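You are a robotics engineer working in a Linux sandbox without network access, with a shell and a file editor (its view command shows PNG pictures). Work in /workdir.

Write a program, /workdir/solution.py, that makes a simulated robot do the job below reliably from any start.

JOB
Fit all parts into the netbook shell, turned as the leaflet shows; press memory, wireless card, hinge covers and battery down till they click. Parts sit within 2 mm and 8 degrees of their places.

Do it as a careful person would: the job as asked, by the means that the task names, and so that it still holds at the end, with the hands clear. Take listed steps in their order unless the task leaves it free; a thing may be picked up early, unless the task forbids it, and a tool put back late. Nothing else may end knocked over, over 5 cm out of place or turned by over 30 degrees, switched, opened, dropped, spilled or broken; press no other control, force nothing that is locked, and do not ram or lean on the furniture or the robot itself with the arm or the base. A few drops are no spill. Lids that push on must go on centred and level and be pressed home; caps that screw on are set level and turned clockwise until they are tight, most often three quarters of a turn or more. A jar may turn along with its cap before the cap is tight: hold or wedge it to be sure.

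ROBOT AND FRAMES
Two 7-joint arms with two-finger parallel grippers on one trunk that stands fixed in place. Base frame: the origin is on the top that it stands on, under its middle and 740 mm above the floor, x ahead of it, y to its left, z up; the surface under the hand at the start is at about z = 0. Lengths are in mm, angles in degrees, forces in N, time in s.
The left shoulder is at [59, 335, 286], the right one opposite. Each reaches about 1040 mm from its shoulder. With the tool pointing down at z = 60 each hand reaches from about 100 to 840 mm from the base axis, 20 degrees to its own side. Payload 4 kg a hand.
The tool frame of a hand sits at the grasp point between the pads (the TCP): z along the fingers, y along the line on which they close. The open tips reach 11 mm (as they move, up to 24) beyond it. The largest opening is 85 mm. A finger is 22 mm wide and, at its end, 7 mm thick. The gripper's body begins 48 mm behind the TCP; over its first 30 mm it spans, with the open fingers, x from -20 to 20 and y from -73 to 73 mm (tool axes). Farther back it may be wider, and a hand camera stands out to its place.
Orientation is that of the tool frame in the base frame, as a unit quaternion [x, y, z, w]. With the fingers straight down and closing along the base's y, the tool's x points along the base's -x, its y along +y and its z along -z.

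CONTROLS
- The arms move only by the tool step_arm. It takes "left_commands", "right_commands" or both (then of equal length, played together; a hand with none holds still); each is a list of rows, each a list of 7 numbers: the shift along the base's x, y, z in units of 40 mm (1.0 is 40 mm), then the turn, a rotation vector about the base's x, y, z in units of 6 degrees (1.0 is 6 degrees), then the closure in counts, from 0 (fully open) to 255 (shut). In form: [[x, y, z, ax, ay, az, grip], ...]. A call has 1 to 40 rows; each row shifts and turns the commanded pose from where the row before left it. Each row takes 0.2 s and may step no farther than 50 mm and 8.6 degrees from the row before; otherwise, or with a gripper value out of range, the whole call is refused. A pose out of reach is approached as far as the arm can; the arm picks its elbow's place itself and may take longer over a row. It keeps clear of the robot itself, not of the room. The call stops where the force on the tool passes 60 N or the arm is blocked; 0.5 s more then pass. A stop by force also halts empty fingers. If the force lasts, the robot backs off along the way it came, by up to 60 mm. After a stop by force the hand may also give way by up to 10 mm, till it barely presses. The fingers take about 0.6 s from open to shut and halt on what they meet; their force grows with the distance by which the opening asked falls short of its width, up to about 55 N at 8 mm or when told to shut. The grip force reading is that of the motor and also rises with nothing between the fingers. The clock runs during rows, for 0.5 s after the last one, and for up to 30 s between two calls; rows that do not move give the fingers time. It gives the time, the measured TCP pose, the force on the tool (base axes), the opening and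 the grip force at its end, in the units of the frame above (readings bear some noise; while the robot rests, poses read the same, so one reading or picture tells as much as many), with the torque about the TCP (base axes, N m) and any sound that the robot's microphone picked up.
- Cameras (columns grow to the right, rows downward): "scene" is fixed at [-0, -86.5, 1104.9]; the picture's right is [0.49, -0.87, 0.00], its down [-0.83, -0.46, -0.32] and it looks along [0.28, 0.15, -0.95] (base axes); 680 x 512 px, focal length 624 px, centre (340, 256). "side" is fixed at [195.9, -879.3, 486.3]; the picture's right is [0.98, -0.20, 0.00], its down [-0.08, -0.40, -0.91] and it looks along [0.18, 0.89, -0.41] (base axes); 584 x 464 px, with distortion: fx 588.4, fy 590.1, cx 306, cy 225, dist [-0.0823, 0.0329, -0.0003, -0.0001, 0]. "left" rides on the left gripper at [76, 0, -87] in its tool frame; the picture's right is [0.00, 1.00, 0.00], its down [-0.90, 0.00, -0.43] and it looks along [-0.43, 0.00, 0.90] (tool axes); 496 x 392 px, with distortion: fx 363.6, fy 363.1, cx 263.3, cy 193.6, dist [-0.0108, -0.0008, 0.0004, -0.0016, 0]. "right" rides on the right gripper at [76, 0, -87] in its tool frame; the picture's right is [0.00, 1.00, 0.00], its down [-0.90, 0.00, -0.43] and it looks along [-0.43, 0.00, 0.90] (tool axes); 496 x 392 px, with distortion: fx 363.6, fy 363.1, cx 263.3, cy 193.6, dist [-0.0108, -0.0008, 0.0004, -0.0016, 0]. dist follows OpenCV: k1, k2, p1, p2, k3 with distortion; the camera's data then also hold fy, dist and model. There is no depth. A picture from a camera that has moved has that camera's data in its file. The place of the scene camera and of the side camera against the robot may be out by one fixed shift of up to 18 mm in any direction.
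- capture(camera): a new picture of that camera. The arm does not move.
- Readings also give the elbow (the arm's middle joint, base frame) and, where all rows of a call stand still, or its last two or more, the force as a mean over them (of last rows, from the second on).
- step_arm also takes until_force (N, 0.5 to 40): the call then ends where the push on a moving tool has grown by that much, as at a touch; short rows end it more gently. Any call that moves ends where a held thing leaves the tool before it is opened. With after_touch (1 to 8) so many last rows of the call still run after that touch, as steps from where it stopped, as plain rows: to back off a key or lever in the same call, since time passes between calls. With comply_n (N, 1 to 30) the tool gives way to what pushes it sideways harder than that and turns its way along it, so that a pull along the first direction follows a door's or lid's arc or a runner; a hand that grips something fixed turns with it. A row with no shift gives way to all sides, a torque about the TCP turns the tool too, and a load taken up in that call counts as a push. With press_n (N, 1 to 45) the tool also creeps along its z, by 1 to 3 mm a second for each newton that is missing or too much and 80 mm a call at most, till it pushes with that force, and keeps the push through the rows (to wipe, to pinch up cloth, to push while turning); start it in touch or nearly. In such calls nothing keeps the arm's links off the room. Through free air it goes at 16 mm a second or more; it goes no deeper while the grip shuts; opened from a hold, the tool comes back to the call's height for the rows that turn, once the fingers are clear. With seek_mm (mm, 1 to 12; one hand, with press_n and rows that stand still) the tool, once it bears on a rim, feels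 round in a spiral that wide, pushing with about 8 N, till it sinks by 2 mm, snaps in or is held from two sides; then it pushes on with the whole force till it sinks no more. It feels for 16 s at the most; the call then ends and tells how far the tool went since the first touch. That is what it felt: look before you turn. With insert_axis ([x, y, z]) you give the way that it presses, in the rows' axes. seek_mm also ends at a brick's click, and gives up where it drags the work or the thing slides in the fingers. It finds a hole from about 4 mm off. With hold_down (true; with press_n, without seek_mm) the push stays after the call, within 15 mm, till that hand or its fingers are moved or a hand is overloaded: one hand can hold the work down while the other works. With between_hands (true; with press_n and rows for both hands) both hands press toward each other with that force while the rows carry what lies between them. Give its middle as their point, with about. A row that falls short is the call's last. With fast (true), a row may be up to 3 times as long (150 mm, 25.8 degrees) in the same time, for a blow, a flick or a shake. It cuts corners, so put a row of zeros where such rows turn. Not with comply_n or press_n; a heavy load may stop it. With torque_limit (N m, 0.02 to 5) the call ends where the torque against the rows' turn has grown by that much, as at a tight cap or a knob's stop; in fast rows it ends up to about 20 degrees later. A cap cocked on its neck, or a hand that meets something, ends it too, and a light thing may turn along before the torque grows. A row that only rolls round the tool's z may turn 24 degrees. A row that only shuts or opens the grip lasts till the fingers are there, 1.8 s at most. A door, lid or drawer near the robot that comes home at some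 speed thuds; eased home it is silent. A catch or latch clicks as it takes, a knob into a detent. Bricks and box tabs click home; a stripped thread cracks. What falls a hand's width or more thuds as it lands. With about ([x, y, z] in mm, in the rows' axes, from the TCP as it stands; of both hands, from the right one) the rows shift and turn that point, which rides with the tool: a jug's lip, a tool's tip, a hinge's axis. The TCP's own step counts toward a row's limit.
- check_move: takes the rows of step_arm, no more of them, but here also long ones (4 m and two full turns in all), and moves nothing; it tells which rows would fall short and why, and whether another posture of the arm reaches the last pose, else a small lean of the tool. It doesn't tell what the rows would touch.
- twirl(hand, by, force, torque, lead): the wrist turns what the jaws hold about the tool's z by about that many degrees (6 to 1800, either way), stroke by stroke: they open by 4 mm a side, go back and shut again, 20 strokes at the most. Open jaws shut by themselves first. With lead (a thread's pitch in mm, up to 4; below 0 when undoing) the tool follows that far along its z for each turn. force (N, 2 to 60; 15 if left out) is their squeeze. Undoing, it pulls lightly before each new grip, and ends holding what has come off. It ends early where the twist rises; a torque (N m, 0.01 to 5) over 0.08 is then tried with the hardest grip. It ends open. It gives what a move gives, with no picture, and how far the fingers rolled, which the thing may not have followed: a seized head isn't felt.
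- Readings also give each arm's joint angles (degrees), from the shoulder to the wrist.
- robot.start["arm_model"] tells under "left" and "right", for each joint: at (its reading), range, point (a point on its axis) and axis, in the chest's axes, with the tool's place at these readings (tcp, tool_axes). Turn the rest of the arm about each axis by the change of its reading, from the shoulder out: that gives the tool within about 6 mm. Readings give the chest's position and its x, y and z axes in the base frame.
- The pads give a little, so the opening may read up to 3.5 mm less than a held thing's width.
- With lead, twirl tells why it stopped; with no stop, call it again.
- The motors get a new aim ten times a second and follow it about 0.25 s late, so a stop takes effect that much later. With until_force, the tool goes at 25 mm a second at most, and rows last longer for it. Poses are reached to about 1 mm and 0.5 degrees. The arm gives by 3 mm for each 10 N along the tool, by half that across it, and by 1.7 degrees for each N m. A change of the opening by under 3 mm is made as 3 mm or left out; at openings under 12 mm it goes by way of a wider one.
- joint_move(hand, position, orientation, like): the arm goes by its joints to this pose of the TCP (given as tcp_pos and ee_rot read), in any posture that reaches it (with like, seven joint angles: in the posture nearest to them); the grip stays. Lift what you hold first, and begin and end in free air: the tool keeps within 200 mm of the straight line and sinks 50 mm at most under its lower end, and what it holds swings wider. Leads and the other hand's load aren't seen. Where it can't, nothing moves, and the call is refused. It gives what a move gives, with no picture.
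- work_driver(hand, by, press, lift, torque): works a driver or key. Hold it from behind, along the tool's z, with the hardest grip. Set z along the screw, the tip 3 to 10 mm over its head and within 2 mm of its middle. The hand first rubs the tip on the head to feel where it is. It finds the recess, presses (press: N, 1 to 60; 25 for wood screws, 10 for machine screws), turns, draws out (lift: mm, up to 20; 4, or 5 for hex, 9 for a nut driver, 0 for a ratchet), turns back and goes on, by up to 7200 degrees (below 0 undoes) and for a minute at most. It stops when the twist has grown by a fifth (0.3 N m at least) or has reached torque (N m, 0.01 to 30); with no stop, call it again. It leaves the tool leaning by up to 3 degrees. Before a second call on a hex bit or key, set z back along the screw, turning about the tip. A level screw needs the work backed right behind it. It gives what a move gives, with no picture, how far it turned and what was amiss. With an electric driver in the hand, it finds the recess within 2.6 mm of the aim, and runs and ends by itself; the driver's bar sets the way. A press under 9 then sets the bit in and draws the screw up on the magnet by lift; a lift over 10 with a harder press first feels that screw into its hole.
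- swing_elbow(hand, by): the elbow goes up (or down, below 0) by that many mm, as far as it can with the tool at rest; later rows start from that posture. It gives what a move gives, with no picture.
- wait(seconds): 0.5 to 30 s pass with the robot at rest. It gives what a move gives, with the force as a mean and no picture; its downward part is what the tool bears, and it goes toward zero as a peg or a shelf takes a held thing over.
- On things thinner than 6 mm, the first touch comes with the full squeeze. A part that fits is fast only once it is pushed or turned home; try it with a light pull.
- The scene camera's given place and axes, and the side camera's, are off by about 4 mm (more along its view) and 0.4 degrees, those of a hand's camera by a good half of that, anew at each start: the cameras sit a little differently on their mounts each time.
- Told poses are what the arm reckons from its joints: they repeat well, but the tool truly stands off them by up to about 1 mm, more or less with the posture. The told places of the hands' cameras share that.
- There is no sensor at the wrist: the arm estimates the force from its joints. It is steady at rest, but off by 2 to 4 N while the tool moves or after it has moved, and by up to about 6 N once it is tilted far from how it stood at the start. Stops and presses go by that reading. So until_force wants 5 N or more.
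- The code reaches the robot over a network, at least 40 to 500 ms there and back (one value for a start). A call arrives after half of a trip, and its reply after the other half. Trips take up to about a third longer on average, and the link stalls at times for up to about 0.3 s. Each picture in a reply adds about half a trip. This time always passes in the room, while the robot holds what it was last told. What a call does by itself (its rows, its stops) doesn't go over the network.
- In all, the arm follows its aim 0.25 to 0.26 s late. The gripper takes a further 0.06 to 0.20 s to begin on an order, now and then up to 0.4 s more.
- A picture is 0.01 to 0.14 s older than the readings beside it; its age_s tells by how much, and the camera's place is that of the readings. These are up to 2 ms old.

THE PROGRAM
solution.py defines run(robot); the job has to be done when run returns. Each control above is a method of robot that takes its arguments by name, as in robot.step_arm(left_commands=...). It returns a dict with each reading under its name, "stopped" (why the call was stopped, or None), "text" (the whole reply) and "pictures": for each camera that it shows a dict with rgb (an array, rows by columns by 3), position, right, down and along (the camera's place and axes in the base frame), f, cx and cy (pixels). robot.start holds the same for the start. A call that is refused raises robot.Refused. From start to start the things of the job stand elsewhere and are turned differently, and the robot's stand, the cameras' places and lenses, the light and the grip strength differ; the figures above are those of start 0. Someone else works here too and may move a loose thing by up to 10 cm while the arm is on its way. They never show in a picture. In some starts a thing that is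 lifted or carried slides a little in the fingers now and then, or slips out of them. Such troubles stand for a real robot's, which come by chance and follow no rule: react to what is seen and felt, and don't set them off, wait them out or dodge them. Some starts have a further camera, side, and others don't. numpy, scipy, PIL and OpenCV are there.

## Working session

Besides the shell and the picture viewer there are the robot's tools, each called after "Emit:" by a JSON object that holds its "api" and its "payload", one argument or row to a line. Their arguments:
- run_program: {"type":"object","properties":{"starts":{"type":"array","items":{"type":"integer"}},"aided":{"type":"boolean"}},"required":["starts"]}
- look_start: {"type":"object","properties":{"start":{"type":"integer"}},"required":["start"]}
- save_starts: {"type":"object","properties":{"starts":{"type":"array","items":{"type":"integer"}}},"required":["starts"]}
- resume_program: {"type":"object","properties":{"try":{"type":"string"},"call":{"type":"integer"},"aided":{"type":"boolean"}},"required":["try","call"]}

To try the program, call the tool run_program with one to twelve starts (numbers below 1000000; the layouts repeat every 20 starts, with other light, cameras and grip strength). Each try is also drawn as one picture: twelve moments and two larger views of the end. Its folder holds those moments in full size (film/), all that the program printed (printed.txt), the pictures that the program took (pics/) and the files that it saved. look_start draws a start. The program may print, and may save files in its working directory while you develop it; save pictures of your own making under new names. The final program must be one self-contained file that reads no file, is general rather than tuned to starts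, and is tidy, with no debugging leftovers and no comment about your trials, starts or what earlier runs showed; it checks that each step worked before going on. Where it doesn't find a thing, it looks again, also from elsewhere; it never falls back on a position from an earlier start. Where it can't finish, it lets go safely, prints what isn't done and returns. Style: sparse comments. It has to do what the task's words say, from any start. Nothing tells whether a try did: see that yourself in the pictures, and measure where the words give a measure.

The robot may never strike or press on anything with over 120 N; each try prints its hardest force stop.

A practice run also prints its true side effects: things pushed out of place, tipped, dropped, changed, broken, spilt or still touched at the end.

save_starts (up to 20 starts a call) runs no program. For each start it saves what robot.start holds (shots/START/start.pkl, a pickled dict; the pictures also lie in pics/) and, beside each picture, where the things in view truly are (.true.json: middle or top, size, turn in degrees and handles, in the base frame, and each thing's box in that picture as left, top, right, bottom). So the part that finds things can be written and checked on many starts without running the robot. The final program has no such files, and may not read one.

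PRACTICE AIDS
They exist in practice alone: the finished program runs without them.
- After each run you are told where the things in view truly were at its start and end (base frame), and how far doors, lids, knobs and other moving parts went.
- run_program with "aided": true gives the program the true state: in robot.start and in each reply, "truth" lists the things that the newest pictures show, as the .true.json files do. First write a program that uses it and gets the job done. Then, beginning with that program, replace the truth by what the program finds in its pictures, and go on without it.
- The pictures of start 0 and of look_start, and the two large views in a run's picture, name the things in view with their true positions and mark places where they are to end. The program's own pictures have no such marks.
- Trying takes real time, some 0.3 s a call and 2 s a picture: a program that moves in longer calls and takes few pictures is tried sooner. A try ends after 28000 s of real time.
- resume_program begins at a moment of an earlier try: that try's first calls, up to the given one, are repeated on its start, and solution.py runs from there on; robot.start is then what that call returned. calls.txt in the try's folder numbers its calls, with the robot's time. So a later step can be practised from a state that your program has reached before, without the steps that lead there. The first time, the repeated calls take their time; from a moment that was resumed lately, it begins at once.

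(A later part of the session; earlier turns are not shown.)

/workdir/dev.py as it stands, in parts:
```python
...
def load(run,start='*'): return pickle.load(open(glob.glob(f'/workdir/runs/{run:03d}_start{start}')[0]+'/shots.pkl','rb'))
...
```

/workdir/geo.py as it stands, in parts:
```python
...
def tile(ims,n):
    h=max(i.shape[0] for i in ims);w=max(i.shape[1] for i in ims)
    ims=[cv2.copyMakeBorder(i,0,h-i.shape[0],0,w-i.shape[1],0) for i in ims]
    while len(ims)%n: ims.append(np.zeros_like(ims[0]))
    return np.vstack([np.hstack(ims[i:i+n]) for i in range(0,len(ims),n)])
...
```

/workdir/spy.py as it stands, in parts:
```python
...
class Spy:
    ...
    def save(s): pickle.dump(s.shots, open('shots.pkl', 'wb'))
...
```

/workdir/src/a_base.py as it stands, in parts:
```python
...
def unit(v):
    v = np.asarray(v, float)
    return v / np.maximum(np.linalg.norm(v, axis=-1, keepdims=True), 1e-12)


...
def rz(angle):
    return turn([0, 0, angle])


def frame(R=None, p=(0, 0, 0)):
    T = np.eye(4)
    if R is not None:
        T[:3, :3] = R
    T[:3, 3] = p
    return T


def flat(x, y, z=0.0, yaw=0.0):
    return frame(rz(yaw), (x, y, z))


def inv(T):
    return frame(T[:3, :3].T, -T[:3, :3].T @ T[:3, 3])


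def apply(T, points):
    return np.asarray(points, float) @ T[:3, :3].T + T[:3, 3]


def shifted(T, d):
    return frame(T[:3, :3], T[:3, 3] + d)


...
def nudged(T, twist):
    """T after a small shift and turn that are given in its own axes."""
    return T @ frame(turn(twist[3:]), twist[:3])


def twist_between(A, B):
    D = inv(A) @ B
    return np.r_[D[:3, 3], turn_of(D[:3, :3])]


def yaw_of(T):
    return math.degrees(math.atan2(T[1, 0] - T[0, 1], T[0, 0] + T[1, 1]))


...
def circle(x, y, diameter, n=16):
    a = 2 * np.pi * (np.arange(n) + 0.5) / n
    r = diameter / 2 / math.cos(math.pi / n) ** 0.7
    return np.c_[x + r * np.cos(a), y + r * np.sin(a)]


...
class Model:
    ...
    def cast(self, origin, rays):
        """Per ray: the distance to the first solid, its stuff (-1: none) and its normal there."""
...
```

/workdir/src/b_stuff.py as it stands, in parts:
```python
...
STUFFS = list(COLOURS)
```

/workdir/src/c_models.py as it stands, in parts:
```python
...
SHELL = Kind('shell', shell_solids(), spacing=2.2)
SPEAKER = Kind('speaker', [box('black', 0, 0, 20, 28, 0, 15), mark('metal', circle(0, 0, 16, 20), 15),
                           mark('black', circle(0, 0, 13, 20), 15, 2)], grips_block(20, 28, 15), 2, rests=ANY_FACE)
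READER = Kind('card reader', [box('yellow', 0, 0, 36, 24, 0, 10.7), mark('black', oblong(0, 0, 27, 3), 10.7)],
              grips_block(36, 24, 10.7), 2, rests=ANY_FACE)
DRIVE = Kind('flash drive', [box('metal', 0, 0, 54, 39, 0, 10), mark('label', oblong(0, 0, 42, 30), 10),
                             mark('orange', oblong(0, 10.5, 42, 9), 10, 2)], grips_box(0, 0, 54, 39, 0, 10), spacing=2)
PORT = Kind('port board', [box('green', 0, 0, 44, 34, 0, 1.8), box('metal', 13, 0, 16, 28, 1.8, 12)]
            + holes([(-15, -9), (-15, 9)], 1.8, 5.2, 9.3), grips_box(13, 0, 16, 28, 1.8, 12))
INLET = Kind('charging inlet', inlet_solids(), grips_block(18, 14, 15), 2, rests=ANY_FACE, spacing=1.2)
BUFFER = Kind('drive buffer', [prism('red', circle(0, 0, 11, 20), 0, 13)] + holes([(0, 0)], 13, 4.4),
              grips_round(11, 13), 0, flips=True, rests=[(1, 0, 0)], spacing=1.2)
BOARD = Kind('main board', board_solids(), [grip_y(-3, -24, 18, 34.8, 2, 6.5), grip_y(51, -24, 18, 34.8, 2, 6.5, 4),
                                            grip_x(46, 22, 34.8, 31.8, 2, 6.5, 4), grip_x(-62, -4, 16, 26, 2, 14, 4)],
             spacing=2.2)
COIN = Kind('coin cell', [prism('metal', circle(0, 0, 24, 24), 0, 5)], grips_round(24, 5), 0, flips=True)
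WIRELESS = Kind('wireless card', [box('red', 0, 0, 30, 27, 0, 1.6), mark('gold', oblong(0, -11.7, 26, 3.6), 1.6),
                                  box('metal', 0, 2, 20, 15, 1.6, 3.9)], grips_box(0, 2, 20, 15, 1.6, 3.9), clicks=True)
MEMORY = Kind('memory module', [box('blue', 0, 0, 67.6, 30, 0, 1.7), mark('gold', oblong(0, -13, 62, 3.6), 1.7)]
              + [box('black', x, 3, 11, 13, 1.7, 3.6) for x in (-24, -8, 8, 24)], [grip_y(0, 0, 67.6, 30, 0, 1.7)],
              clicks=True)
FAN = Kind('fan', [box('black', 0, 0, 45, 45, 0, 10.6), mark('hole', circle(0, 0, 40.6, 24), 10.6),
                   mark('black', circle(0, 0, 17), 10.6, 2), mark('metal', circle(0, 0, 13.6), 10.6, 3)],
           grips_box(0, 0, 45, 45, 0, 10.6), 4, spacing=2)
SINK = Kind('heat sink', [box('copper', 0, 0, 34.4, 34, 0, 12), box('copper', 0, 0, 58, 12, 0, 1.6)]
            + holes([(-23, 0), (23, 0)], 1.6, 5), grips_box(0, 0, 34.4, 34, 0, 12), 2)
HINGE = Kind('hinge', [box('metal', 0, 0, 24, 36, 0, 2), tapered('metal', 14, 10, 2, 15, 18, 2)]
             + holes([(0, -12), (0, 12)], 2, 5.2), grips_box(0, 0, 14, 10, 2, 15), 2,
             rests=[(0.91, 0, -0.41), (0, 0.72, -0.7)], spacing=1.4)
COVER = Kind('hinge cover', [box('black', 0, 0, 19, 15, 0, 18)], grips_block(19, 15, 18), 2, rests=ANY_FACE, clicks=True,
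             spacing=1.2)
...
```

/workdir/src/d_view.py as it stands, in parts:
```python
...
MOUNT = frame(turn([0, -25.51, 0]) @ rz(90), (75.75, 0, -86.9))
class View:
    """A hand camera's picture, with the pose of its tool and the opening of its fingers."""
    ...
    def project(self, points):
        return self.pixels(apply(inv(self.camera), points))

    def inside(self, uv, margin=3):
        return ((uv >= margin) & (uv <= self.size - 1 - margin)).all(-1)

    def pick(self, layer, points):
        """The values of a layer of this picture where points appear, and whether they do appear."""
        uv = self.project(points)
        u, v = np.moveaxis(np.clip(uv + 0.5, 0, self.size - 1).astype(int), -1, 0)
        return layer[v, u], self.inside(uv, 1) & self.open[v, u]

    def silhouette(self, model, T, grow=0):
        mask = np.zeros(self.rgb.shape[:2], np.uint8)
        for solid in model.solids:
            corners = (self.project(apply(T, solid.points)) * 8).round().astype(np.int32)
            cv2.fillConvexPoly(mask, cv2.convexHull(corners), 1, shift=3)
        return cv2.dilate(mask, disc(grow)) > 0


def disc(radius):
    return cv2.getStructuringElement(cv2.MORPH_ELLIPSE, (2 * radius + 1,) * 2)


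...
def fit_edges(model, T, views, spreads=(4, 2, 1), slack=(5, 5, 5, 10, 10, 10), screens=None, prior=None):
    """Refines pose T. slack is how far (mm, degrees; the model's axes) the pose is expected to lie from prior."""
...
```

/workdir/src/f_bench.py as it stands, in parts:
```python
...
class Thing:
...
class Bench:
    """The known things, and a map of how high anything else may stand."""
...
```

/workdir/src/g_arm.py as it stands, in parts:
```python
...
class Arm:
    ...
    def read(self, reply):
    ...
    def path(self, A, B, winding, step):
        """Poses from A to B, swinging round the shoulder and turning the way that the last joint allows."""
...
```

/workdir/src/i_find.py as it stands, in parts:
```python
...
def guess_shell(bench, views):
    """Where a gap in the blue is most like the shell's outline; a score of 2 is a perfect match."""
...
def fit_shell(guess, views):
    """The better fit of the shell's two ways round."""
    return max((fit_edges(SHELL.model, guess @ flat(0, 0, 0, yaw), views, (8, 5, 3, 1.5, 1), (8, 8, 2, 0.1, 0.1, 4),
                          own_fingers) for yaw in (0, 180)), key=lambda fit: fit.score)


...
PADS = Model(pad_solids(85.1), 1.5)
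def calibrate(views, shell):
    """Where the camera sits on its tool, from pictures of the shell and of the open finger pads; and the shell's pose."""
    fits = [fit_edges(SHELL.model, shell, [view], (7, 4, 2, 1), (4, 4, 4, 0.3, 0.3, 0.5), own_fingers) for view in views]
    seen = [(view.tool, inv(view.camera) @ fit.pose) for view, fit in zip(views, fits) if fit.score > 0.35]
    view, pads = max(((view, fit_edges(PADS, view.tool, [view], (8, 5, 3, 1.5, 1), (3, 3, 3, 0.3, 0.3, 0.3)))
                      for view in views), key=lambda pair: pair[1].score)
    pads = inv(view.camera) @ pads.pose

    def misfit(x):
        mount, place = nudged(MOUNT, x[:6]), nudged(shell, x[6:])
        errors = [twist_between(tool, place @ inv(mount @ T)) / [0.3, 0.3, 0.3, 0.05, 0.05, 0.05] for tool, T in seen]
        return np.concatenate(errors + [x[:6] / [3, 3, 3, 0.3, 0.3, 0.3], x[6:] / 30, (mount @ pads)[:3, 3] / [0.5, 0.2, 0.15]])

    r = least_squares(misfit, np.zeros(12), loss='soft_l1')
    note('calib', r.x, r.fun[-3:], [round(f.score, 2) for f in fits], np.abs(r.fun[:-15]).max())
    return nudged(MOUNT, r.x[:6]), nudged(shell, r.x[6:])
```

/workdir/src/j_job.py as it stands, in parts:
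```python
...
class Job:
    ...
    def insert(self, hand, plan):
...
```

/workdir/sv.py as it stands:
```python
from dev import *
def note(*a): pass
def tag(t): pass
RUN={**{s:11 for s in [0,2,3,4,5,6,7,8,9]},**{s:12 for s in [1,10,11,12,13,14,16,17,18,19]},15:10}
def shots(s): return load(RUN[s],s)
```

View /workdir/v/a.png

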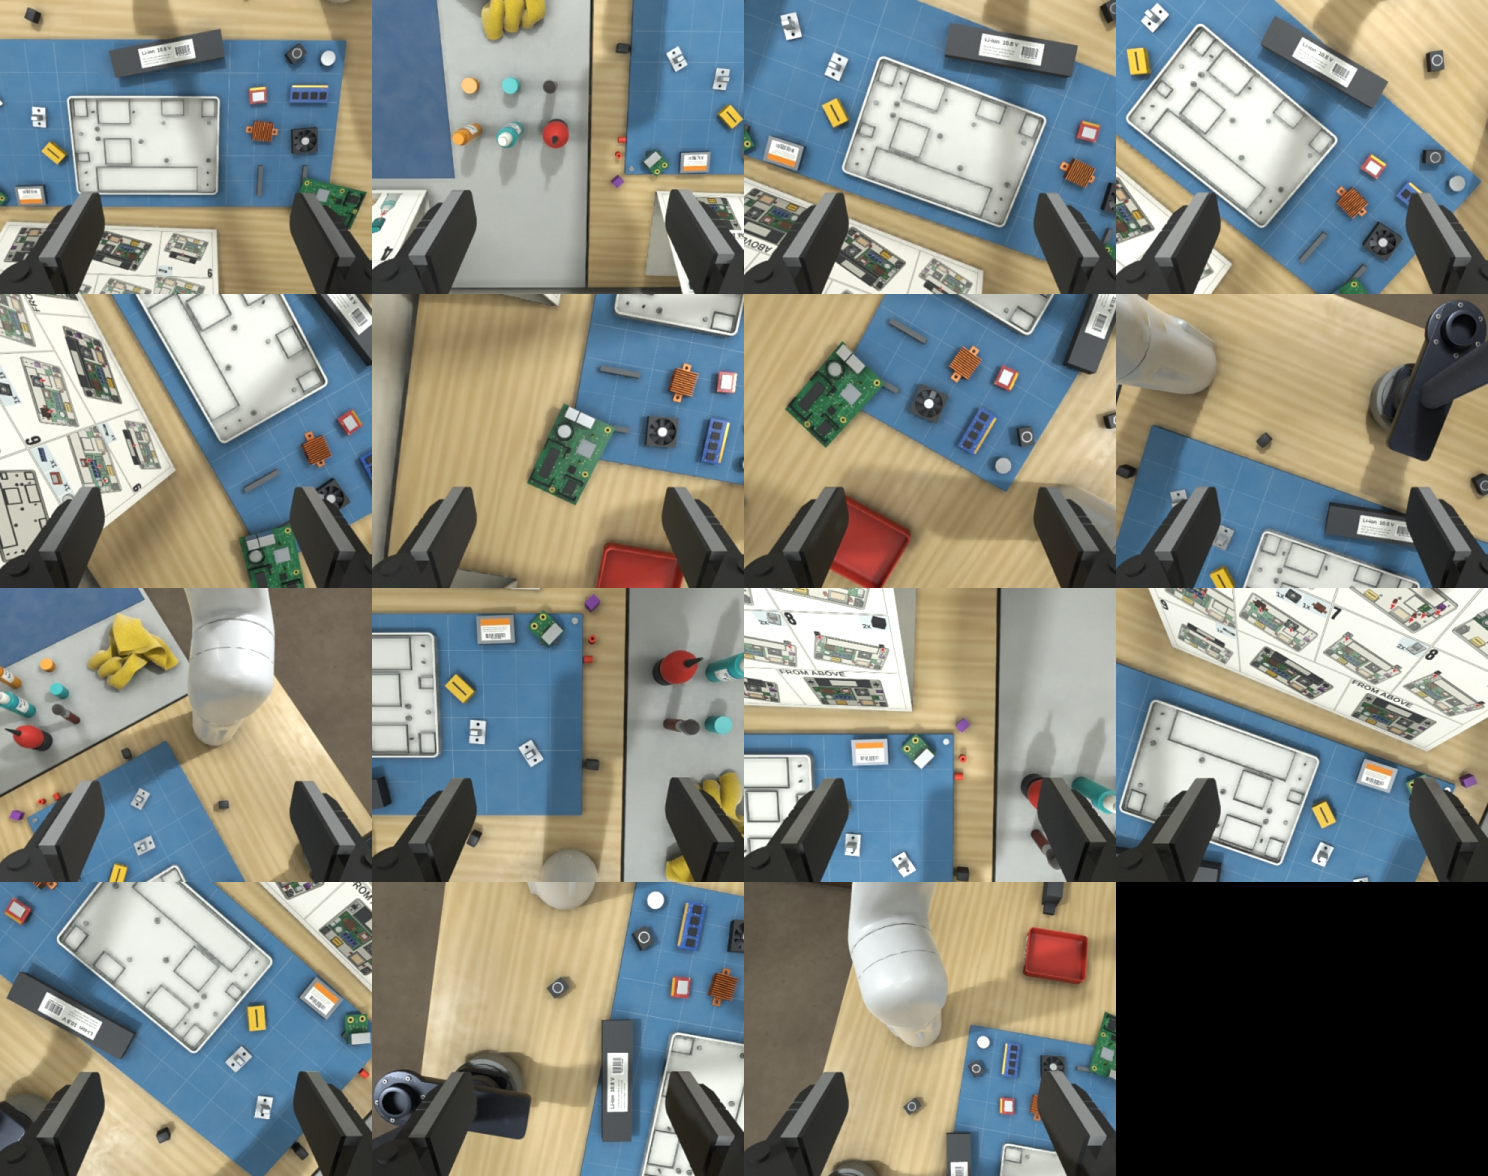

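```bash
cd /workdir && cat > s1.py <<'EOF'
from sv import *
import dev
dev.note=note
out={}
for s in range(20):
    sh=shots(s);b=Bench([])
    V=[View(c,MOUNT,c['width'] or 85) for c in sh]
    first=[v for v,c in zip(V,sh) if c['tag']=='first']
    sc,G=guess_shell(b,first);f=fit_shell(G,[v for v,c in zip(V,sh) if c['tag']=='over'])
    m={};S=[]
    for h in('left','right'):
        m[h],T=calibrate([v for v,c in zip(V,sh) if c['tag']=='calib' and c['hand']==h],f.pose);S.append(T)
    out[s]=(m,S);print(s,S[0][:3,3],S[1][:3,3],round(yaw_of(S[0]),1),flush=True)
pickle.dump(out,open('cal.pkl','wb'))
EOF
time python3 s1.py
python3 - <<'EOF'
import sys;sys.path.insert(0,'/workdir')
from sv import *
cal=pickle.load(open('/workdir/cal.pkl','rb'))
for s in range(20):
    t=pickle.load(open(f'/workdir/shots/{s}/start.pkl','rb'))
    th={}
    for f in glob.glob(f'/workdir/shots/{s}/pics/*.true.json'):
        for x in json.load(open(f))['things']: th[(x['name'],tuple(x['centre']))]=x
    S=cal[s][1][0];o=[]
    for x in th.values():
        q=apply(inv(S),x['centre'])
        if (q[1]>110 and abs(q[0])<300) or q[0]>345: o.append('%s(%d,%d)'%(x['name'].split()[-1],q[0],q[1]))
    print(s,len(th),' '.join(o))
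EOF
```

```text
0 [353.02   0.2    7.97] [352.93  -0.56   7.84] -90.0
1 [ 531.86 -245.11    7.75] [ 532.97 -245.08    7.9 ] -44.8
2 [353.04  -0.38   8.17] [352.95  -0.16   7.56] -90.0
3 [402.14  -0.08   7.22] [402.81   0.57   7.67] -90.0
4 [403.   -50.35   7.88] [403.48 -49.39  13.94] -90.1
5 [402.11   0.26   7.73] [403.44   0.73   7.74] -90.0
6 [ 403.24 -101.02    8.16] [403.32 -99.66   7.8 ] -89.9
7 [ 352.43 -100.65    7.95] [353.69 -99.48   8.08] -90.1
8 [353.06  -0.06   8.23] [353.41  -0.67   8.1 ] -90.1
9 [402.75  -0.17   8.14] [403.94  -0.52   7.78] -90.1
10 [402.68 -50.12   8.15] [403.8  -49.77   7.9 ] -90.0
11 [402.87 -49.37   7.96] [401.87 -49.58   7.52] -89.9
12 [353.02   0.46   7.4 ] [352.38   0.1    7.84] -90.1
13 [402.78   0.26   7.28] [402.59  -0.48   7.63] -90.0
14 [401.95 -49.84   8.27] [404.   -50.33   7.77] -89.8
15 [ 402.1  -250.9     7.88] [ 402.16 -249.96    8.14] -90.0
16 [403.2  -99.74   7.52] [ 402.56 -101.45    7.31] -90.0
17 [402.81 -50.64   8.  ] [403.36 -50.25   7.75] -90.0
18 [403.04   0.26   8.04] [402.67   1.     7.77] -89.9
19 [402.44 -51.27   7.98] [404.42 -50.81   8.34] -90.0
0 16 hinge(-6,129) buffer(363,138)
1 16 
2 16 inlet(363,136) buffer(363,84) buffer(357,56)
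3 16 board(351,86) buffer(285,137)
4 16 board(273,112) reader(76,127) hinge(137,131) buffer(363,-29)
5 16 hinge(354,18)
6 16 inlet(365,42) hinge(362,97)
7 16 reader(5,118)
8 16 board(228,116)
9 16 board(249,127) inlet(363,97)
10 16 inlet(347,98) hinge(364,25)
11 16 board(365,103)
12 16 board(350,122) inlet(373,32) buffer(297,138)
13 16 board(279,143) buffer(349,11) buffer(361,128)
14 16 board(285,120) buffer(358,-7) buffer(349,112)
15 16 
16 16 board(363,-11) inlet(363,134) buffer(364,106)
17 16 board(357,71)
18 16 buffer(250,186)
19 16 buffer(357,91) buffer(242,133)
real	0m44.672s
user	1m0.888s
sys	0m0.595s
```

```bash
cd /workdir && grep calib runs/011_start4*/log.txt | grep -v pic; cat > s2.py <<'EOF'
from sv import *
cal=pickle.load(open('cal.pkl','rb'))
for s in range(20):
    sh=shots(s)
    for h in('left','right'):
        V=[View(c,MOUNT,c['width'] or 85) for c in sh if c['tag']=='calib' and c['hand']==h]
        F=[fit_edges(PADS,v.tool,[v],(8,5,3,1.5,1),(3,3,3,.3,.3,.3)) for v in V]
        print(s,h[0],twist_between(MOUNT,cal[s][0][h]),' '.join('%.2f%s'%(f.score,(inv(v.tool)@f.pose)[:3,3].round(1)) for v,f in zip(V,F)))
EOF
python3 s2.py
```

```text
calib [-0.42  1.75  1.16 -0.07 -0.01  0.   -1.89  2.15 -0.7   0.03  0.04 -0.04] [-0.46  0.32 -0.08] [np.float64(0.7), np.float64(0.66), np.float64(0.73), np.float64(0.69)] 1.3687395325014982
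calib [ 0.09  1.79  1.61  0.07  0.02 -0.01 -2.86  2.62  5.35  0.02  0.06  0.03] [-0.96  0.36  0.25] [np.float64(0.69), np.float64(0.76), np.float64(0.75), np.float64(0.74)] 2.57325987938259
0 l [-0.32  2.24  2.21  0.11 -0.03 -0.  ] 0.70[ 2.6  0.5 -1.2] 0.65[ 2.6  0.5 -1.2] 0.65[ 2.6  0.5 -1.1] 0.67[ 2.6  0.5 -1.1]
0 r [-1.57  0.03 -1.37 -0.02  0.08 -0.13] 0.71[-0.7  1.5  1.3] 0.69[-0.7  1.5  1.3] 0.67[-0.7  1.5  1.3] 0.72[-0.7  1.5  1.3]
1 l [-0.1   0.49 -3.73 -0.06  0.02  0.04] 0.58[-1.3  0.   3.7] 0.53[-1.3  0.1  3.6] 0.51[-1.3  0.1  3.6] 0.59[-1.4  0.1  3.7]
1 r [ 0.87  0.85 -0.79  0.   -0.01  0.18] 0.65[ 0.4 -0.7  1.1] 0.66[ 0.4 -0.7  1.1] 0.62[ 0.4 -0.7  1.1] 0.69[ 0.4 -0.7  1.1]
2 l [ 0.1  -2.23 -1.63 -0.01  0.16 -0.11] 0.71[-2.8 -0.1  0.5] 0.70[-2.8 -0.1  0.5] 0.71[-2.7 -0.1  0.6] 0.71[-2.8 -0.1  0.5]
2 r [-0.62 -0.54  0.71  0.04  0.1   0.04] 0.69[-0.1  0.6 -0.9] 0.72[-0.1  0.6 -0.9] 0.67[-0.1  0.6 -0.9] 0.69[-0.1  0.6 -0.9]
3 l [-0.95  0.31 -1.01  0.01 -0.01 -0.12] 0.69[-0.3  0.6  1.1] 0.73[-0.3  0.6  1.1] 0.73[-0.2  0.6  1.1] 0.64[-0.2  0.6  1. ]
3 r [ 1.31  2.56 -3.02 -0.03  0.03 -0.03] 0.64[ 0.6 -1.4  3.9] 0.62[ 0.6 -1.4  3.8] 0.62[ 0.6 -1.4  3.9] 0.62[ 0.6 -1.4  3.9]
4 l [-0.42  1.75  1.16 -0.07 -0.01  0.  ] 0.72[ 2.   0.5 -0.2] 0.66[ 1.9  0.5 -0.2] 0.62[ 2.   0.5 -0.2] 0.65[ 1.9  0.5 -0.2]
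4 r [ 0.09  1.79  1.61  0.07  0.02 -0.01] 0.47[ 1.7 -0.1 -0.7] 0.47[ 1.7 -0.1 -0.7] 0.47[ 1.7 -0.1 -0.7] 0.45[ 1.7 -0.1 -0.7]
5 l [-0.83  0.05  5.09  0.13 -0.05  0.09] 0.74[ 2.5  1.1 -4.7] 0.71[ 2.5  1.1 -4.7] 0.73[ 2.5  1.1 -4.8] 0.72[ 2.5  1.1 -4.7]
5 r [ 0.    0.51  2.71 -0.22  0.06  0.01] 0.71[ 1.8  0.3 -2. ] 0.71[ 1.8  0.3 -2. ] 0.72[ 1.8  0.3 -2. ] 0.67[ 1.8  0.3 -2. ]
6 l [ 1.06  1.45 -1.92 -0.02 -0.03  0.06] 0.70[ 0.2 -1.   2.4] 0.66[ 0.2 -1.   2.4] 0.66[ 0.2 -1.   2.4] 0.63[ 0.2 -1.   2.4]
6 r [ 1.51 -0.61  0.02 -0.06 -0.07 -0.05] 0.73[-0.8 -1.4 -0.2] 0.70[-0.9 -1.4 -0.2] 0.71[-0.9 -1.4 -0.2] 0.71[-0.8 -1.4 -0.2]
7 l [-1.83 -0.05  0.81 -0.04 -0.12  0.08] 0.70[ 0.4  2.1 -0.7] 0.69[ 0.4  2.1 -0.7] 0.69[ 0.4  2.1 -0.7] 0.69[ 0.4  2.1 -0.7]
7 r [ 1.04  0.06  3.75 -0.01  0.16 -0.06] 0.63[ 1.5 -1.2 -3.4] 0.61[ 1.5 -1.2 -3.4] 0.62[ 1.5 -1.1 -3.4] 0.63[ 1.5 -1.2 -3.3]
8 l [ 1.93 -1.28  2.42  0.1  -0.15  0.02] 0.76[-0.3 -1.7 -2.9] 0.70[-0.3 -1.7 -2.9] 0.72[-0.3 -1.7 -2.9] 0.71[-0.3 -1.7 -2.9]
8 r [-1.33  1.58 -3.69  0.15 -0.05 -0.02] 0.64[-0.2  1.4  3.8] 0.67[-0.2  1.4  3.8] 0.65[-0.2  1.4  3.8] 0.64[-0.2  1.4  3.8]
9 l [ 0.05  1.97  2.77  0.02 -0.07  0.06] 0.66[ 2.8  0.1 -1.7] 0.65[ 2.8  0.1 -1.7] 0.65[ 2.8  0.1 -1.7] 0.66[ 2.8  0.1 -1.7]
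9 r [-0.16  3.69  2.73 -0.04  0.01 -0.1 ] 0.65[ 3.9  0.1 -0.9] 0.67[ 3.9  0.1 -0.9] 0.68[ 3.9  0.1 -0.8] 0.64[ 3.9  0.  -0.9]
10 l [ 0.25 -0.65 -1.74  0.03  0.07 -0.04] 0.69[-1.4 -0.4  1.3] 0.66[-1.4 -0.4  1.2] 0.69[-1.4 -0.4  1.3] 0.69[-1.4 -0.4  1.3]
10 r [ 2.08  0.59  1.77 -0.06 -0.07 -0.03] 0.72[ 1.1 -2.  -1.3] 0.71[ 1.1 -2.  -1.3] 0.69[ 1.1 -2.  -1.3] 0.70[ 1.1 -2.  -1.3]
11 l [-1.03  1.76  5.72  0.05  0.02  0.03] 0.65[ 3.9  1.2 -4.5] 0.61[ 3.9  1.2 -4.5] 0.30[ 0.3 -1.3 -1.2] 0.31[ 0.3 -1.3 -1.2]
11 r [ 0.22  0.18 -3.2  -0.06  0.22 -0.34] 0.73[-1.3 -0.7  3.1] 0.71[-1.3 -0.7  3.1] 0.67[-1.3 -0.7  3.1] 0.72[-1.3 -0.7  3.1]
12 l [-1.46  2.6  -0.5   0.05 -0.06 -0.03] 0.63[2.1 1.5 1.5] 0.62[2.1 1.5 1.5] 0.65[2.1 1.5 1.5] 0.68[2.1 1.5 1.5]
12 r [-2.47  0.33 -3.56 -0.1  -0.06 -0.06] 0.68[-1.2  2.5  3.5] 0.69[-1.2  2.5  3.5] 0.63[-1.2  2.5  3.5] 0.66[-1.2  2.5  3.5]
13 l [-0.21  0.76 -0.44 -0.04  0.07  0.01] 0.60[0.1 0.2 0.8] 0.57[0.1 0.2 0.8] 0.58[0.1 0.2 0.8] 0.60[0.1 0.2 0.8]
13 r [-0.7  -1.32  0.2   0.03 -0.08  0.03] 0.62[-0.9  0.7 -0.8] 0.64[-0.9  0.7 -0.8] 0.66[-0.9  0.7 -0.7] 0.60[-0.9  0.7 -0.8]
14 l [ 2.85 -0.52  4.11  0.02  0.14 -0.05] 0.64[ 1.1 -2.8 -4. ] 0.64[ 1.1 -2.9 -4. ] 0.28[-2.6 -0.5 -0.7] 0.30[-2.6 -0.5 -0.7]
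14 r [ 1.69 -1.03  3.75 -0.11  0.11 -0.07] 0.75[ 0.5 -1.8 -3.7] 0.73[ 0.5 -1.8 -3.7] 0.74[ 0.5 -1.8 -3.7] 0.78[ 0.4 -1.8 -3.7]
15 l [ 1.66  3.26 -0.96  0.02  0.06 -0.14] 0.60[ 2.1 -1.9  2.3] 0.57[ 2.1 -2.   2.3] 0.62[ 2.1 -1.9  2.3] 0.60[ 2.1 -2.   2.3]
15 r [-2.5   1.71 -1.83  0.03  0.05  0.1 ] 0.66[0.6 2.5 2.4] 0.64[0.6 2.5 2.4] 0.62[0.6 2.5 2.4] 0.63[0.6 2.5 2.4]
16 l [-3.34 -1.18 -2.73 -0.06  0.02  0.02] 0.62[-2.5  3.4  2.1] 0.28[ 0.1  1.6 -0.4] 0.26[ 2.2  0.1 -2.3] 0.26[ 0.1  1.5 -0.5]
16 r [ 0.24 -1.95 -2.19  0.1  -0.04 -0.01] 0.66[-2.5 -0.3  1. ] 0.61[-2.5 -0.3  1. ] 0.60[-2.5 -0.3  1. ] 0.63[-2.5 -0.3  1. ]
17 l [-1.32  3.27  4.49 -0.07 -0.03  0.02] 0.60[ 4.5  1.5 -2.5] 0.60[ 4.5  1.5 -2.6] 0.59[ 4.5  1.5 -2.5] 0.63[ 4.6  1.4 -2.6]
17 r [-0.22 -0.66 -0.73  0.02  0.06  0.1 ] 0.63[-0.9  0.5  0.3] 0.63[-0.9  0.5  0.3] 0.64[-0.9  0.5  0.4] 0.66[-0.9  0.5  0.3]
18 l [ 1.24 -0.47  0.7   0.09  0.15 -0.1 ] 0.59[-0.3 -1.4 -0.9] 0.57[-0.3 -1.4 -1. ] 0.60[-0.3 -1.4 -1. ] 0.62[-0.3 -1.4 -1. ]
18 r [ 1.48 -1.29  5.36  0.2   0.04  0.04] 0.73[ 1.3 -1.3 -5.6] 0.51[ 1.3 -1.3 -2.2] 0.76[ 1.3 -1.4 -5.6] 0.73[ 1.3 -1.4 -5.6]
19 l [ 1.38  2.16 -3.45  0.01  0.08 -0.03] 0.66[ 0.3 -1.4  4. ] 0.62[ 0.3 -1.4  4. ] 0.62[ 0.3 -1.4  4. ] 0.65[ 0.3 -1.4  4. ]
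19 r [-1.92 -0.88 -5.01 -0.06 -0.17  0.05] 0.67[-3.1  1.9  4.2] 0.64[-3.1  1.9  4.2] 0.66[-3.1  1.9  4.2] 0.65[-3.1  1.9  4.2]
```

```bash
cd /workdir && python3 - <<'EOF'
p='src/i_find.py';s=open(p).read()
old=s[s.index("    view, pads = max(((view, fit_edges(PADS"):s.index("    def misfit(x):")]
new='''    starts = itertools.product((-3, 3), (-2.5, 2.5), (-7, -3.5, 0, 3.5, 7))
    view, pads = max(((view, fit_edges(PADS, nudged(view.tool, [*start, 0, 0, 0]), [view], (8, 5, 3, 1.5, 1), (3, 3, 3, 0.3, 0.3, 0.3)))
                      for start, view in zip(starts, itertools.cycle(views[:3]))), key=lambda pair: pair[1].score)
    pads = inv(view.camera) @ pads.pose

'''
s=s.replace(old,new);open(p,'w').write(s)
EOF
time python3 s1.py
```

```text
0 [353.02   0.2    7.98] [352.93  -0.57   7.86] -90.0
1 [ 531.86 -245.11    7.73] [ 532.98 -245.07    7.9 ] -44.8
2 [353.04  -0.38   8.17] [352.95  -0.16   7.56] -90.0
3 [402.14  -0.08   7.22] [402.81   0.57   7.68] -90.0
4 [403.   -50.35   7.88] [403.86 -49.18   7.84] -90.1
5 [402.11   0.26   7.72] [403.44   0.73   7.74] -90.0
6 [ 403.24 -101.02    8.16] [403.32 -99.66   7.8 ] -89.9
7 [ 352.43 -100.65    7.94] [353.69 -99.48   8.03] -90.1
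8 [353.06  -0.06   8.22] [353.41  -0.67   8.1 ] -90.1
9 [402.75  -0.17   8.13] [403.94  -0.52   7.78] -90.1
10 [402.68 -50.12   8.15] [403.8  -49.77   7.91] -90.0
11 [402.87 -49.37   7.96] [401.87 -49.58   7.52] -89.9
12 [353.02   0.46   7.4 ] [352.38   0.1    7.84] -90.1
13 [402.78   0.26   7.29] [402.59  -0.48   7.63] -90.0
14 [401.95 -49.84   8.26] [404.   -50.33   7.78] -89.8
15 [ 402.1  -250.89    7.89] [ 402.16 -249.96    8.14] -90.0
16 [403.2  -99.74   7.51] [ 402.56 -101.45    7.31] -90.0
17 [402.81 -50.64   7.99] [403.36 -50.25   7.77] -90.0
18 [403.04   0.26   8.02] [402.67   1.01   7.74] -89.9
19 [402.44 -51.27   7.98] [404.42 -50.81   8.36] -90.0
real	1m3.098s
user	1m17.071s
sys	0m0.473s
```

```bash
cd /workdir && cat >> sv.py <<'EOF'
import os
cal=pickle.load(open('/workdir/cal.pkl','rb'))
NAMES={'green main board':BOARD,'coin cell':COIN,'copper heat sink':SINK,'flat fan':FAN,'port board':PORT,'flash drive':DRIVE,'card reader':READER,'charging inlet':INLET,'netbook speaker':SPEAKER,'drive buffer':BUFFER,'lid hinge':HINGE,'blue memory module':MEMORY,'wireless card':WIRELESS,'hinge cover':COVER}
def centred(kind,R,c): return frame(R,np.array(c,float)-R@kind.model.middle)
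def truth(s):
    th={}
    for f in glob.glob(f'/workdir/shots/{s}/pics/*.true.json'):
        for x in json.load(open(f))['things']: th[(x['name'],tuple(x['centre']))]=x
    return list(th.values())
def views(s):
    V=[]
    for c in shots(s):
        v=View(c,cal[s][0][c['hand']],c['width'] or 85);v.tag=c['tag'];v.hand=c['hand'];V.append(v)
    return V
def rays_of(v,uv):
    K=np.array([[v.f[0],0,v.c[0]],[0,v.f[1],v.c[1]],[0,0,1.]])
    n=cv2.undistortPoints(np.array(uv,float).reshape(-1,1,2),K,v.dist).reshape(-1,2)
    return unit(np.c_[n,np.ones(len(n))])@v.camera[:3,:3].T
def render(v,model,T):
    m=v.silhouette(model,T,1);vv,uu=np.nonzero(m);out=np.full(m.shape,-1);nz=np.zeros(m.shape)
    if len(vv):
        A=inv(T);d,st,n=model.cast(apply(A,v.camera[:3,3]),rays_of(v,np.c_[uu,vv])@A[:3,:3].T);out[vv,uu]=st;nz[vv,uu]=n@T[2,:3]
    return out,nz
EOF
cat > s3.py <<'EOF'
from sv import *
rows=[];rng=np.random.default_rng(0)
for s in range(20):
    V=views(s);S=cal[s][1][0];S=shifted(S,[0,0,8-S[2,3]])
    things=[Thing(SHELL,S)]
    for t in truth(s):
        k=NAMES[t['name']];th=Thing(k,centred(k,rz(t['yaw']),t['centre']));th.ok=t['tilt']<2;things.append(th)
    things[0].ok=True
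    mat=S@flat(5,-21,-8)
    for iv,v in enumerate(V):
        occ=~v.open
        for th in things:
            occ=occ|v.silhouette(th.kind.model,th.pose,4)
            if not th.ok or not v.inside(v.project(th.middle),10):continue
            f=fit_edges(th.kind.model,th.pose,[v],(2,1),(1.5,1.5,.5,.3,.3,1),own_fingers)
            if f.score<.4: continue
            lab,nz=render(v,th.kind.model,f.pose)
            for st in np.unique(lab):
                if st<0: continue
                m=(lab==st)&v.open
                me=cv2.erode(m.astype(np.uint8),disc(1))>0
                for core,mm in((1,me),(0,m&~me)):
                    i=np.argwhere(mm)
                    if len(i):
                        i=i[rng.permutation(len(i))[:40]];n=len(i)
                        rows.append(np.c_[np.tile([s,iv,v.hand=='left',st,core,list(NAMES.values()).index(th.kind) if th.kind is not SHELL else -1],(n,1)),nz[i[:,0],i[:,1]],v.image[i[:,0],i[:,1]]])
        for name,P in(('mat',apply(mat,np.c_[rng.uniform(-345,345,600),rng.uniform(-150,150,600),np.full(600,8)])),('wood',apply(mat,np.c_[rng.uniform(-400,400,900),rng.uniform(-300,185,900),np.zeros(900)]))):
            if name=='wood':
                q=apply(inv(mat),P);P=P[((abs(q[:,0])>360)|(abs(q[:,1])>165))&(P[:,0]>60)]
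            c,ok=v.pick(v.image,P);o,_=v.pick(occ,P);c=c[ok&~o];n=len(c)
            rows.append(np.c_[np.tile([s,iv,v.hand=='left',STUFFS.index(name),1,-2,1],(n,1)),c])
    print(s,end=' ',flush=True)
np.save('col.npy',np.vstack(rows).astype(np.float32))
EOF
time python3 s3.py; python3 - <<'EOF'
import sys;sys.path.insert(0,'/workdir')
from sv import *
X=np.load('/workdir/col.npy');print(X.shape)
def med(m): return np.median(X[m,7:],0) if m.sum()>15 else np.zeros(3)
I=STUFFS.index
for s in (2,):
  for iv in range(23):
    m=(X[:,0]==s)&(X[:,1]==iv)&(X[:,4]==1)
    print(s,iv,*[med(m&(X[:,3]==I(k))).round() for k in('white','mat','wood','black')])
for s in range(20):
  for h in (0,1):
    m=(X[:,0]==s)&(X[:,2]==h)&(X[:,4]==1)
    print(s,h,*[med(m&(X[:,3]==I(k))).round() for k in('white','mat','wood','black','red','blue')])
EOF
```

```text
0 1 2 3 4 5 6 7 8 9 10 11 12 13 14 15 16 17 18 19 (454368, 10)
2 0 [223. 227. 218.] [ 81. 123. 158.] [190. 168. 122.] [60. 65. 69.]
2 1 [0. 0. 0.] [ 84. 131. 169.] [174. 154. 112.] [0. 0. 0.]
2 2 [226. 229. 219.] [ 85. 128. 165.] [185. 164. 122.] [113.  94.  39.]
2 3 [236. 239. 229.] [ 87. 130. 165.] [212. 191. 142.] [73. 79. 75.]
2 4 [238. 241. 231.] [ 82. 119. 154.] [189. 168. 125.] [63. 67. 70.]
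2 5 [0. 0. 0.] [ 85. 130. 166.] [208. 184. 134.] [74. 79. 87.]
2 6 [0. 0. 0.] [ 82. 126. 162.] [208. 185. 143.] [73. 78. 81.]
2 7 [0. 0. 0.] [ 78. 123. 158.] [189. 167. 121.] [0. 0. 0.]
2 8 [0. 0. 0.] [ 84. 131. 168.] [195. 173. 130.] [0. 0. 0.]
2 9 [220. 223. 214.] [ 80. 122. 153.] [0. 0. 0.] [0. 0. 0.]
2 10 [241. 245. 235.] [ 83. 124. 159.] [207. 187. 151.] [94. 85. 64.]
2 11 [218. 224. 215.] [ 87. 133. 169.] [192. 171. 125.] [0. 0. 0.]
2 12 [230. 234. 224.] [ 87. 136. 165.] [198. 174. 123.] [0. 0. 0.]
2 13 [0. 0. 0.] [ 79. 124. 158.] [162. 144. 111.] [107.  91.  39.]
2 14 [0. 0. 0.] [ 90. 139. 177.] [191. 171. 127.] [0. 0. 0.]
2 15 [230. 234. 227.] [ 84. 128. 162.] [186. 168. 124.] [118. 103.  52.]
2 16 [233. 238. 230.] [ 84. 130. 166.] [202. 183. 146.] [0. 0. 0.]
2 17 [227. 232. 223.] [ 86. 132. 169.] [209. 186. 138.] [76. 80. 79.]
2 18 [0. 0. 0.] [ 87. 135. 172.] [202. 181. 137.] [72. 76. 81.]
2 19 [215. 219. 210.] [ 83. 130. 164.] [195. 175. 127.] [115. 100.  56.]
2 20 [216. 221. 212.] [ 84. 132. 169.] [182. 162. 116.] [0. 0. 0.]
2 21 [244. 249. 241.] [ 82. 122. 155.] [227. 206. 162.] [84. 80. 57.]
2 22 [239. 245. 236.] [ 85. 128. 163.] [202. 181. 133.] [40. 43. 50.]
0 0 [200. 196. 186.] [ 73. 108. 136.] [168. 144. 105.] [65. 60. 56.] [153.  65.  55.] [ 77. 102. 154.]
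0 1 [208. 206. 197.] [ 78. 114. 145.] [169. 147. 109.] [66. 68. 67.] [174. 100.  98.] [ 91. 113. 163.]
1 0 [196. 191. 171.] [ 71. 105. 125.] [176. 151. 104.] [70. 66. 55.] [145.  65.  52.] [ 76.  95. 132.]
1 1 [182. 181. 163.] [ 76. 112. 134.] [183. 158. 110.] [67. 69. 66.] [155.  80.  69.] [ 89. 108. 149.]
2 0 [229. 233. 225.] [ 84. 129. 164.] [195. 175. 132.] [75. 78. 65.] [172.  79.  71.] [ 77. 110. 172.]
2 1 [230. 234. 224.] [ 83. 126. 161.] [195. 173. 128.] [72. 77. 73.] [178.  99.  94.] [ 86. 114. 172.]
3 0 [217. 213. 199.] [ 83. 121. 149.] [198. 170. 124.] [71. 71. 61.] [178.  82.  67.] [ 89. 107. 155.]
3 1 [215. 207. 191.] [ 78. 112. 138.] [191. 162. 116.] [66. 65. 63.] [164.  82.  76.] [ 84. 104. 151.]
4 0 [204. 205. 188.] [ 72. 109. 133.] [182. 161. 116.] [69. 69. 68.] [155.  67.  52.] [ 89. 117. 165.]
4 1 [210. 210. 193.] [ 76. 114. 138.] [176. 155. 110.] [65. 65. 66.] [161.  86.  76.] [100. 119. 160.]
5 0 [210. 207. 204.] [ 75. 113. 147.] [179. 156. 123.] [80. 73. 65.] [162.  73.  67.] [ 97. 118. 170.]
5 1 [195. 191. 183.] [ 72. 105. 134.] [167. 144. 107.] [63. 61. 62.] [148.  73.  67.] [ 86. 105. 150.]
6 0 [243. 238. 229.] [ 87. 130. 160.] [210. 181. 135.] [69. 69. 64.] [172.  74.  64.] [ 76. 108. 165.]
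6 1 [217. 216. 203.] [ 80. 120. 148.] [188. 165. 122.] [67. 68. 67.] [164.  78.  72.] [ 92. 114. 158.]
7 0 [195. 178. 161.] [ 65.  85. 101.] [179. 144.  99.] [51. 49. 40.] [125.  48.  40.] [ 58.  77. 120.]
7 1 [209. 192. 174.] [ 71.  95. 113.] [181. 145. 100.] [62. 55. 47.] [123.  55.  45.] [ 75.  90. 132.]
8 0 [196. 202. 199.] [ 70. 110. 144.] [169. 154. 121.] [61. 64. 62.] [152.  71.  64.] [ 77. 105. 166.]
8 1 [207. 209. 206.] [ 75. 113. 148.] [177. 158. 121.] [66. 68. 70.] [162.  91.  89.] [ 95. 115. 164.]
9 0 [201. 210. 223.] [ 74. 117. 164.] [181. 169. 144.] [75. 79. 73.] [157.  73.  71.] [ 88. 118. 182.]
9 1 [190. 191. 193.] [ 69. 104. 139.] [169. 150. 118.] [57. 60. 64.] [148.  87.  86.] [ 81. 103. 153.]
10 0 [210. 209. 202.] [ 74. 109. 141.] [184. 161. 121.] [70. 66. 54.] [157.  74.  68.] [ 74. 104. 165.]
10 1 [181. 179. 176.] [ 62.  92. 121.] [156. 137. 103.] [55. 54. 57.] [130.  63.  60.] [ 72.  91. 138.]
11 0 [232. 226. 209.] [ 86. 123. 147.] [198. 169. 122.] [77. 72. 58.] [167.  74.  62.] [118. 136. 175.]
11 1 [208. 206. 193.] [ 76. 112. 137.] [189. 165. 121.] [63. 64. 65.] [140.  75.  68.] [ 83. 105. 148.]
12 0 [197. 193. 181.] [ 73. 107. 134.] [175. 151. 111.] [61. 59. 52.] [154.  67.  57.] [ 74.  96. 144.]
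12 1 [208. 191. 176.] [ 76. 103. 126.] [186. 150. 108.] [68. 63. 60.] [157.  73.  67.] [ 76.  93. 139.]
13 0 [129. 133. 125.] [44. 71. 90.] [114. 104.  76.] [40. 40. 36.] [99. 43. 33.] [ 52.  72. 109.]
13 1 [177. 183. 181.] [ 63.  99. 132.] [156. 143. 111.] [52. 58. 63.] [136.  74.  73.] [ 68.  91. 140.]
14 0 [253. 252. 234.] [ 96. 137. 164.] [238. 203. 145.] [77. 75. 67.] [190.  85.  68.] [ 86. 119. 179.]
14 1 [210. 194. 175.] [ 76. 103. 123.] [185. 149. 107.] [65. 60. 57.] [150.  77.  69.] [ 86.  99. 136.]
15 0 [186. 188. 180.] [ 69. 104. 133.] [178. 158. 117.] [56. 57. 49.] [150.  72.  64.] [ 73.  97. 145.]
15 1 [153. 170. 171.] [ 54.  90. 122.] [142. 139. 112.] [47. 54. 60.] [102.  61.  56.] [ 59.  85. 135.]
16 0 [160. 155. 145.] [53. 77. 96.] [140. 119.  84.] [36. 37. 34.] [119.  48.  40.] [44. 61. 98.]
16 1 [180. 177. 169.] [ 61.  90. 113.] [155. 134.  98.] [54. 54. 53.] [132.  67.  63.] [ 63.  80. 122.]
17 0 [183. 182. 167.] [ 66.  98. 119.] [163. 141.  99.] [58. 58. 48.] [136.  62.  52.] [ 63.  85. 129.]
17 1 [176. 164. 144.] [ 63.  88. 102.] [159. 130.  88.] [56. 53. 46.] [129.  60.  49.] [ 76.  87. 116.]
18 0 [238. 239. 226.] [ 88. 132. 162.] [218. 193. 144.] [76. 77. 56.] [191.  87.  69.] [101. 132. 186.]
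18 1 [210. 208. 199.] [ 78. 114. 141.] [189. 165. 124.] [62. 64. 66.] [161.  88.  83.] [ 79. 101. 149.]
19 0 [188. 184. 181.] [ 67. 100. 131.] [173. 150. 116.] [55. 56. 49.] [130.  62.  53.] [ 61.  85. 134.]
19 1 [196. 195. 192.] [ 70. 104. 136.] [176. 156. 121.] [60. 62. 65.] [130.  70.  68.] [ 74.  96. 147.]
real	1m34.264s
user	2m11.857s
sys	0m2.676s
```

```bash
cd /workdir && python3 -c "import matplotlib" ; cat > s4.py <<'EOF'
from sv import *
X=np.load('/workdir/col.npy');I=STUFFS.index
gains={}
for s in range(20):
  for h in (0,1):
    m=(X[:,0]==s)&(X[:,2]==h);g=np.array([75,112,142])/np.median(X[m&(X[:,3]==I('mat')),7:],0);X[m,7:]*=g;gains[s,h]=g
pickle.dump(gains,open('gains.pkl','wb'));np.save('coln.npy',X)
L=np.log(X[:,7:]+10);F=np.c_[L.mean(1),L[:,0]-L[:,1],L[:,2]-L[:,1]]
ims=[]
for st in range(len(STUFFS)):
    m=X[:,3]==st
    if m.sum()<50: continue
    im=np.full((200,400,3),255,np.uint8);idx=np.flatnonzero(m);idx=idx[np.random.permutation(len(idx))[:3000]]
    for k in idx:
        c=tuple(int(x) for x in X[k,7:][::-1].clip(0,235))
        cv2.circle(im,(int(100+F[k,1]*80),int(100-F[k,2]*80)),0,c,-1);cv2.circle(im,(int(300+(F[k,1]-F[k,2])*70),int(200-(F[k,0]-3)*70)),0,c,-1)
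    cv2.line(im,(100,0),(100,200),(200,200,200));cv2.line(im,(0,100),(200,100),(200,200,200));cv2.line(im,(300,0),(300,200),(200,200,200));cv2.rectangle(im,(0,0),(399,199),0)
    cv2.putText(im,STUFFS[st],(3,14),0,.5,0);ims.append(im)
    mc=m&(X[:,4]==1)
    print(STUFFS[st],m.sum(),mc.sum(),np.median(X[mc if mc.sum()>50 else m,7:],0).round(),np.percentile(F[mc if mc.sum()>50 else m],[2,50,98],axis=0).T.round(2).tolist())
cv2.imwrite('v/a.png',tile(ims,4))
EOF
python3 s4.py
```

```text
black 54226 25013 [65. 66. 63.] [[3.43, 4.31, 4.63], [-0.24, -0.01, 0.21], [-0.92, 0.0, 0.24]]
white 24160 12080 [207. 207. 199.] [[4.71, 5.37, 5.54], [-0.04, 0.0, 0.03], [-0.07, -0.04, 0.01]]
grey 24160 12080 [113. 114. 108.] [[4.32, 4.8, 5.11], [-0.03, -0.01, 0.02], [-0.09, -0.05, -0.02]]
metal 83866 38168 [179. 181. 182.] [[4.21, 5.25, 5.64], [-0.27, -0.01, 0.11], [-0.06, 0.0, 0.18]]
green 7499 3726 [ 61. 100.  72.] [[4.1, 4.45, 4.83], [-0.68, -0.42, -0.17], [-0.44, -0.28, -0.07]]
gold 25507 9861 [212. 183. 106.] [[4.64, 5.13, 5.47], [-0.04, 0.13, 0.32], [-0.72, -0.48, -0.1]]
red 30081 14660 [156.  74.  65.] [[3.75, 4.63, 4.97], [0.32, 0.71, 1.04], [-0.41, -0.06, 0.08]]
purple 7578 3772 [120.  74. 139.] [[3.91, 4.77, 4.96], [0.17, 0.43, 0.55], [0.3, 0.57, 0.72]]
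yellow 16473 8212 [210. 176.  64.] [[4.04, 4.98, 5.15], [0.07, 0.17, 0.22], [-1.25, -0.87, -0.43]]
orange 12101 6057 [215. 134.  57.] [[4.7, 4.87, 5.05], [0.32, 0.45, 0.54], [-0.99, -0.76, -0.44]]
copper 15874 7902 [123.  72.  41.] [[3.5, 4.4, 5.17], [0.15, 0.48, 0.75], [-0.74, -0.47, -0.02]]
blue 10959 5480 [ 81. 105. 156.] [[4.49, 4.79, 5.02], [-0.44, -0.23, -0.08], [0.15, 0.37, 0.52]]
mat 64538 64538 [ 75. 112. 142.] [[4.26, 4.76, 4.99], [-0.41, -0.36, 0.11], [-0.24, 0.22, 0.25]]
wood 34618 34618 [184. 162. 121.] [[4.37, 5.09, 5.36], [-0.05, 0.12, 0.17], [-0.35, -0.28, 0.03]]
hole 27479 10124 [56. 54. 52.] [[3.21, 4.15, 4.73], [-0.23, -0.02, 1.47], [-0.86, 0.02, 0.13]]
label 15249 7627 [206. 205. 197.] [[4.93, 5.36, 5.6], [-0.07, 0.0, 0.06], [-0.09, -0.03, 0.03]]Traceback (most recent call last):
  File "<string>", line 1, in <module>
    import matplotlib
ModuleNotFoundError: No module named 'matplotlib'
```

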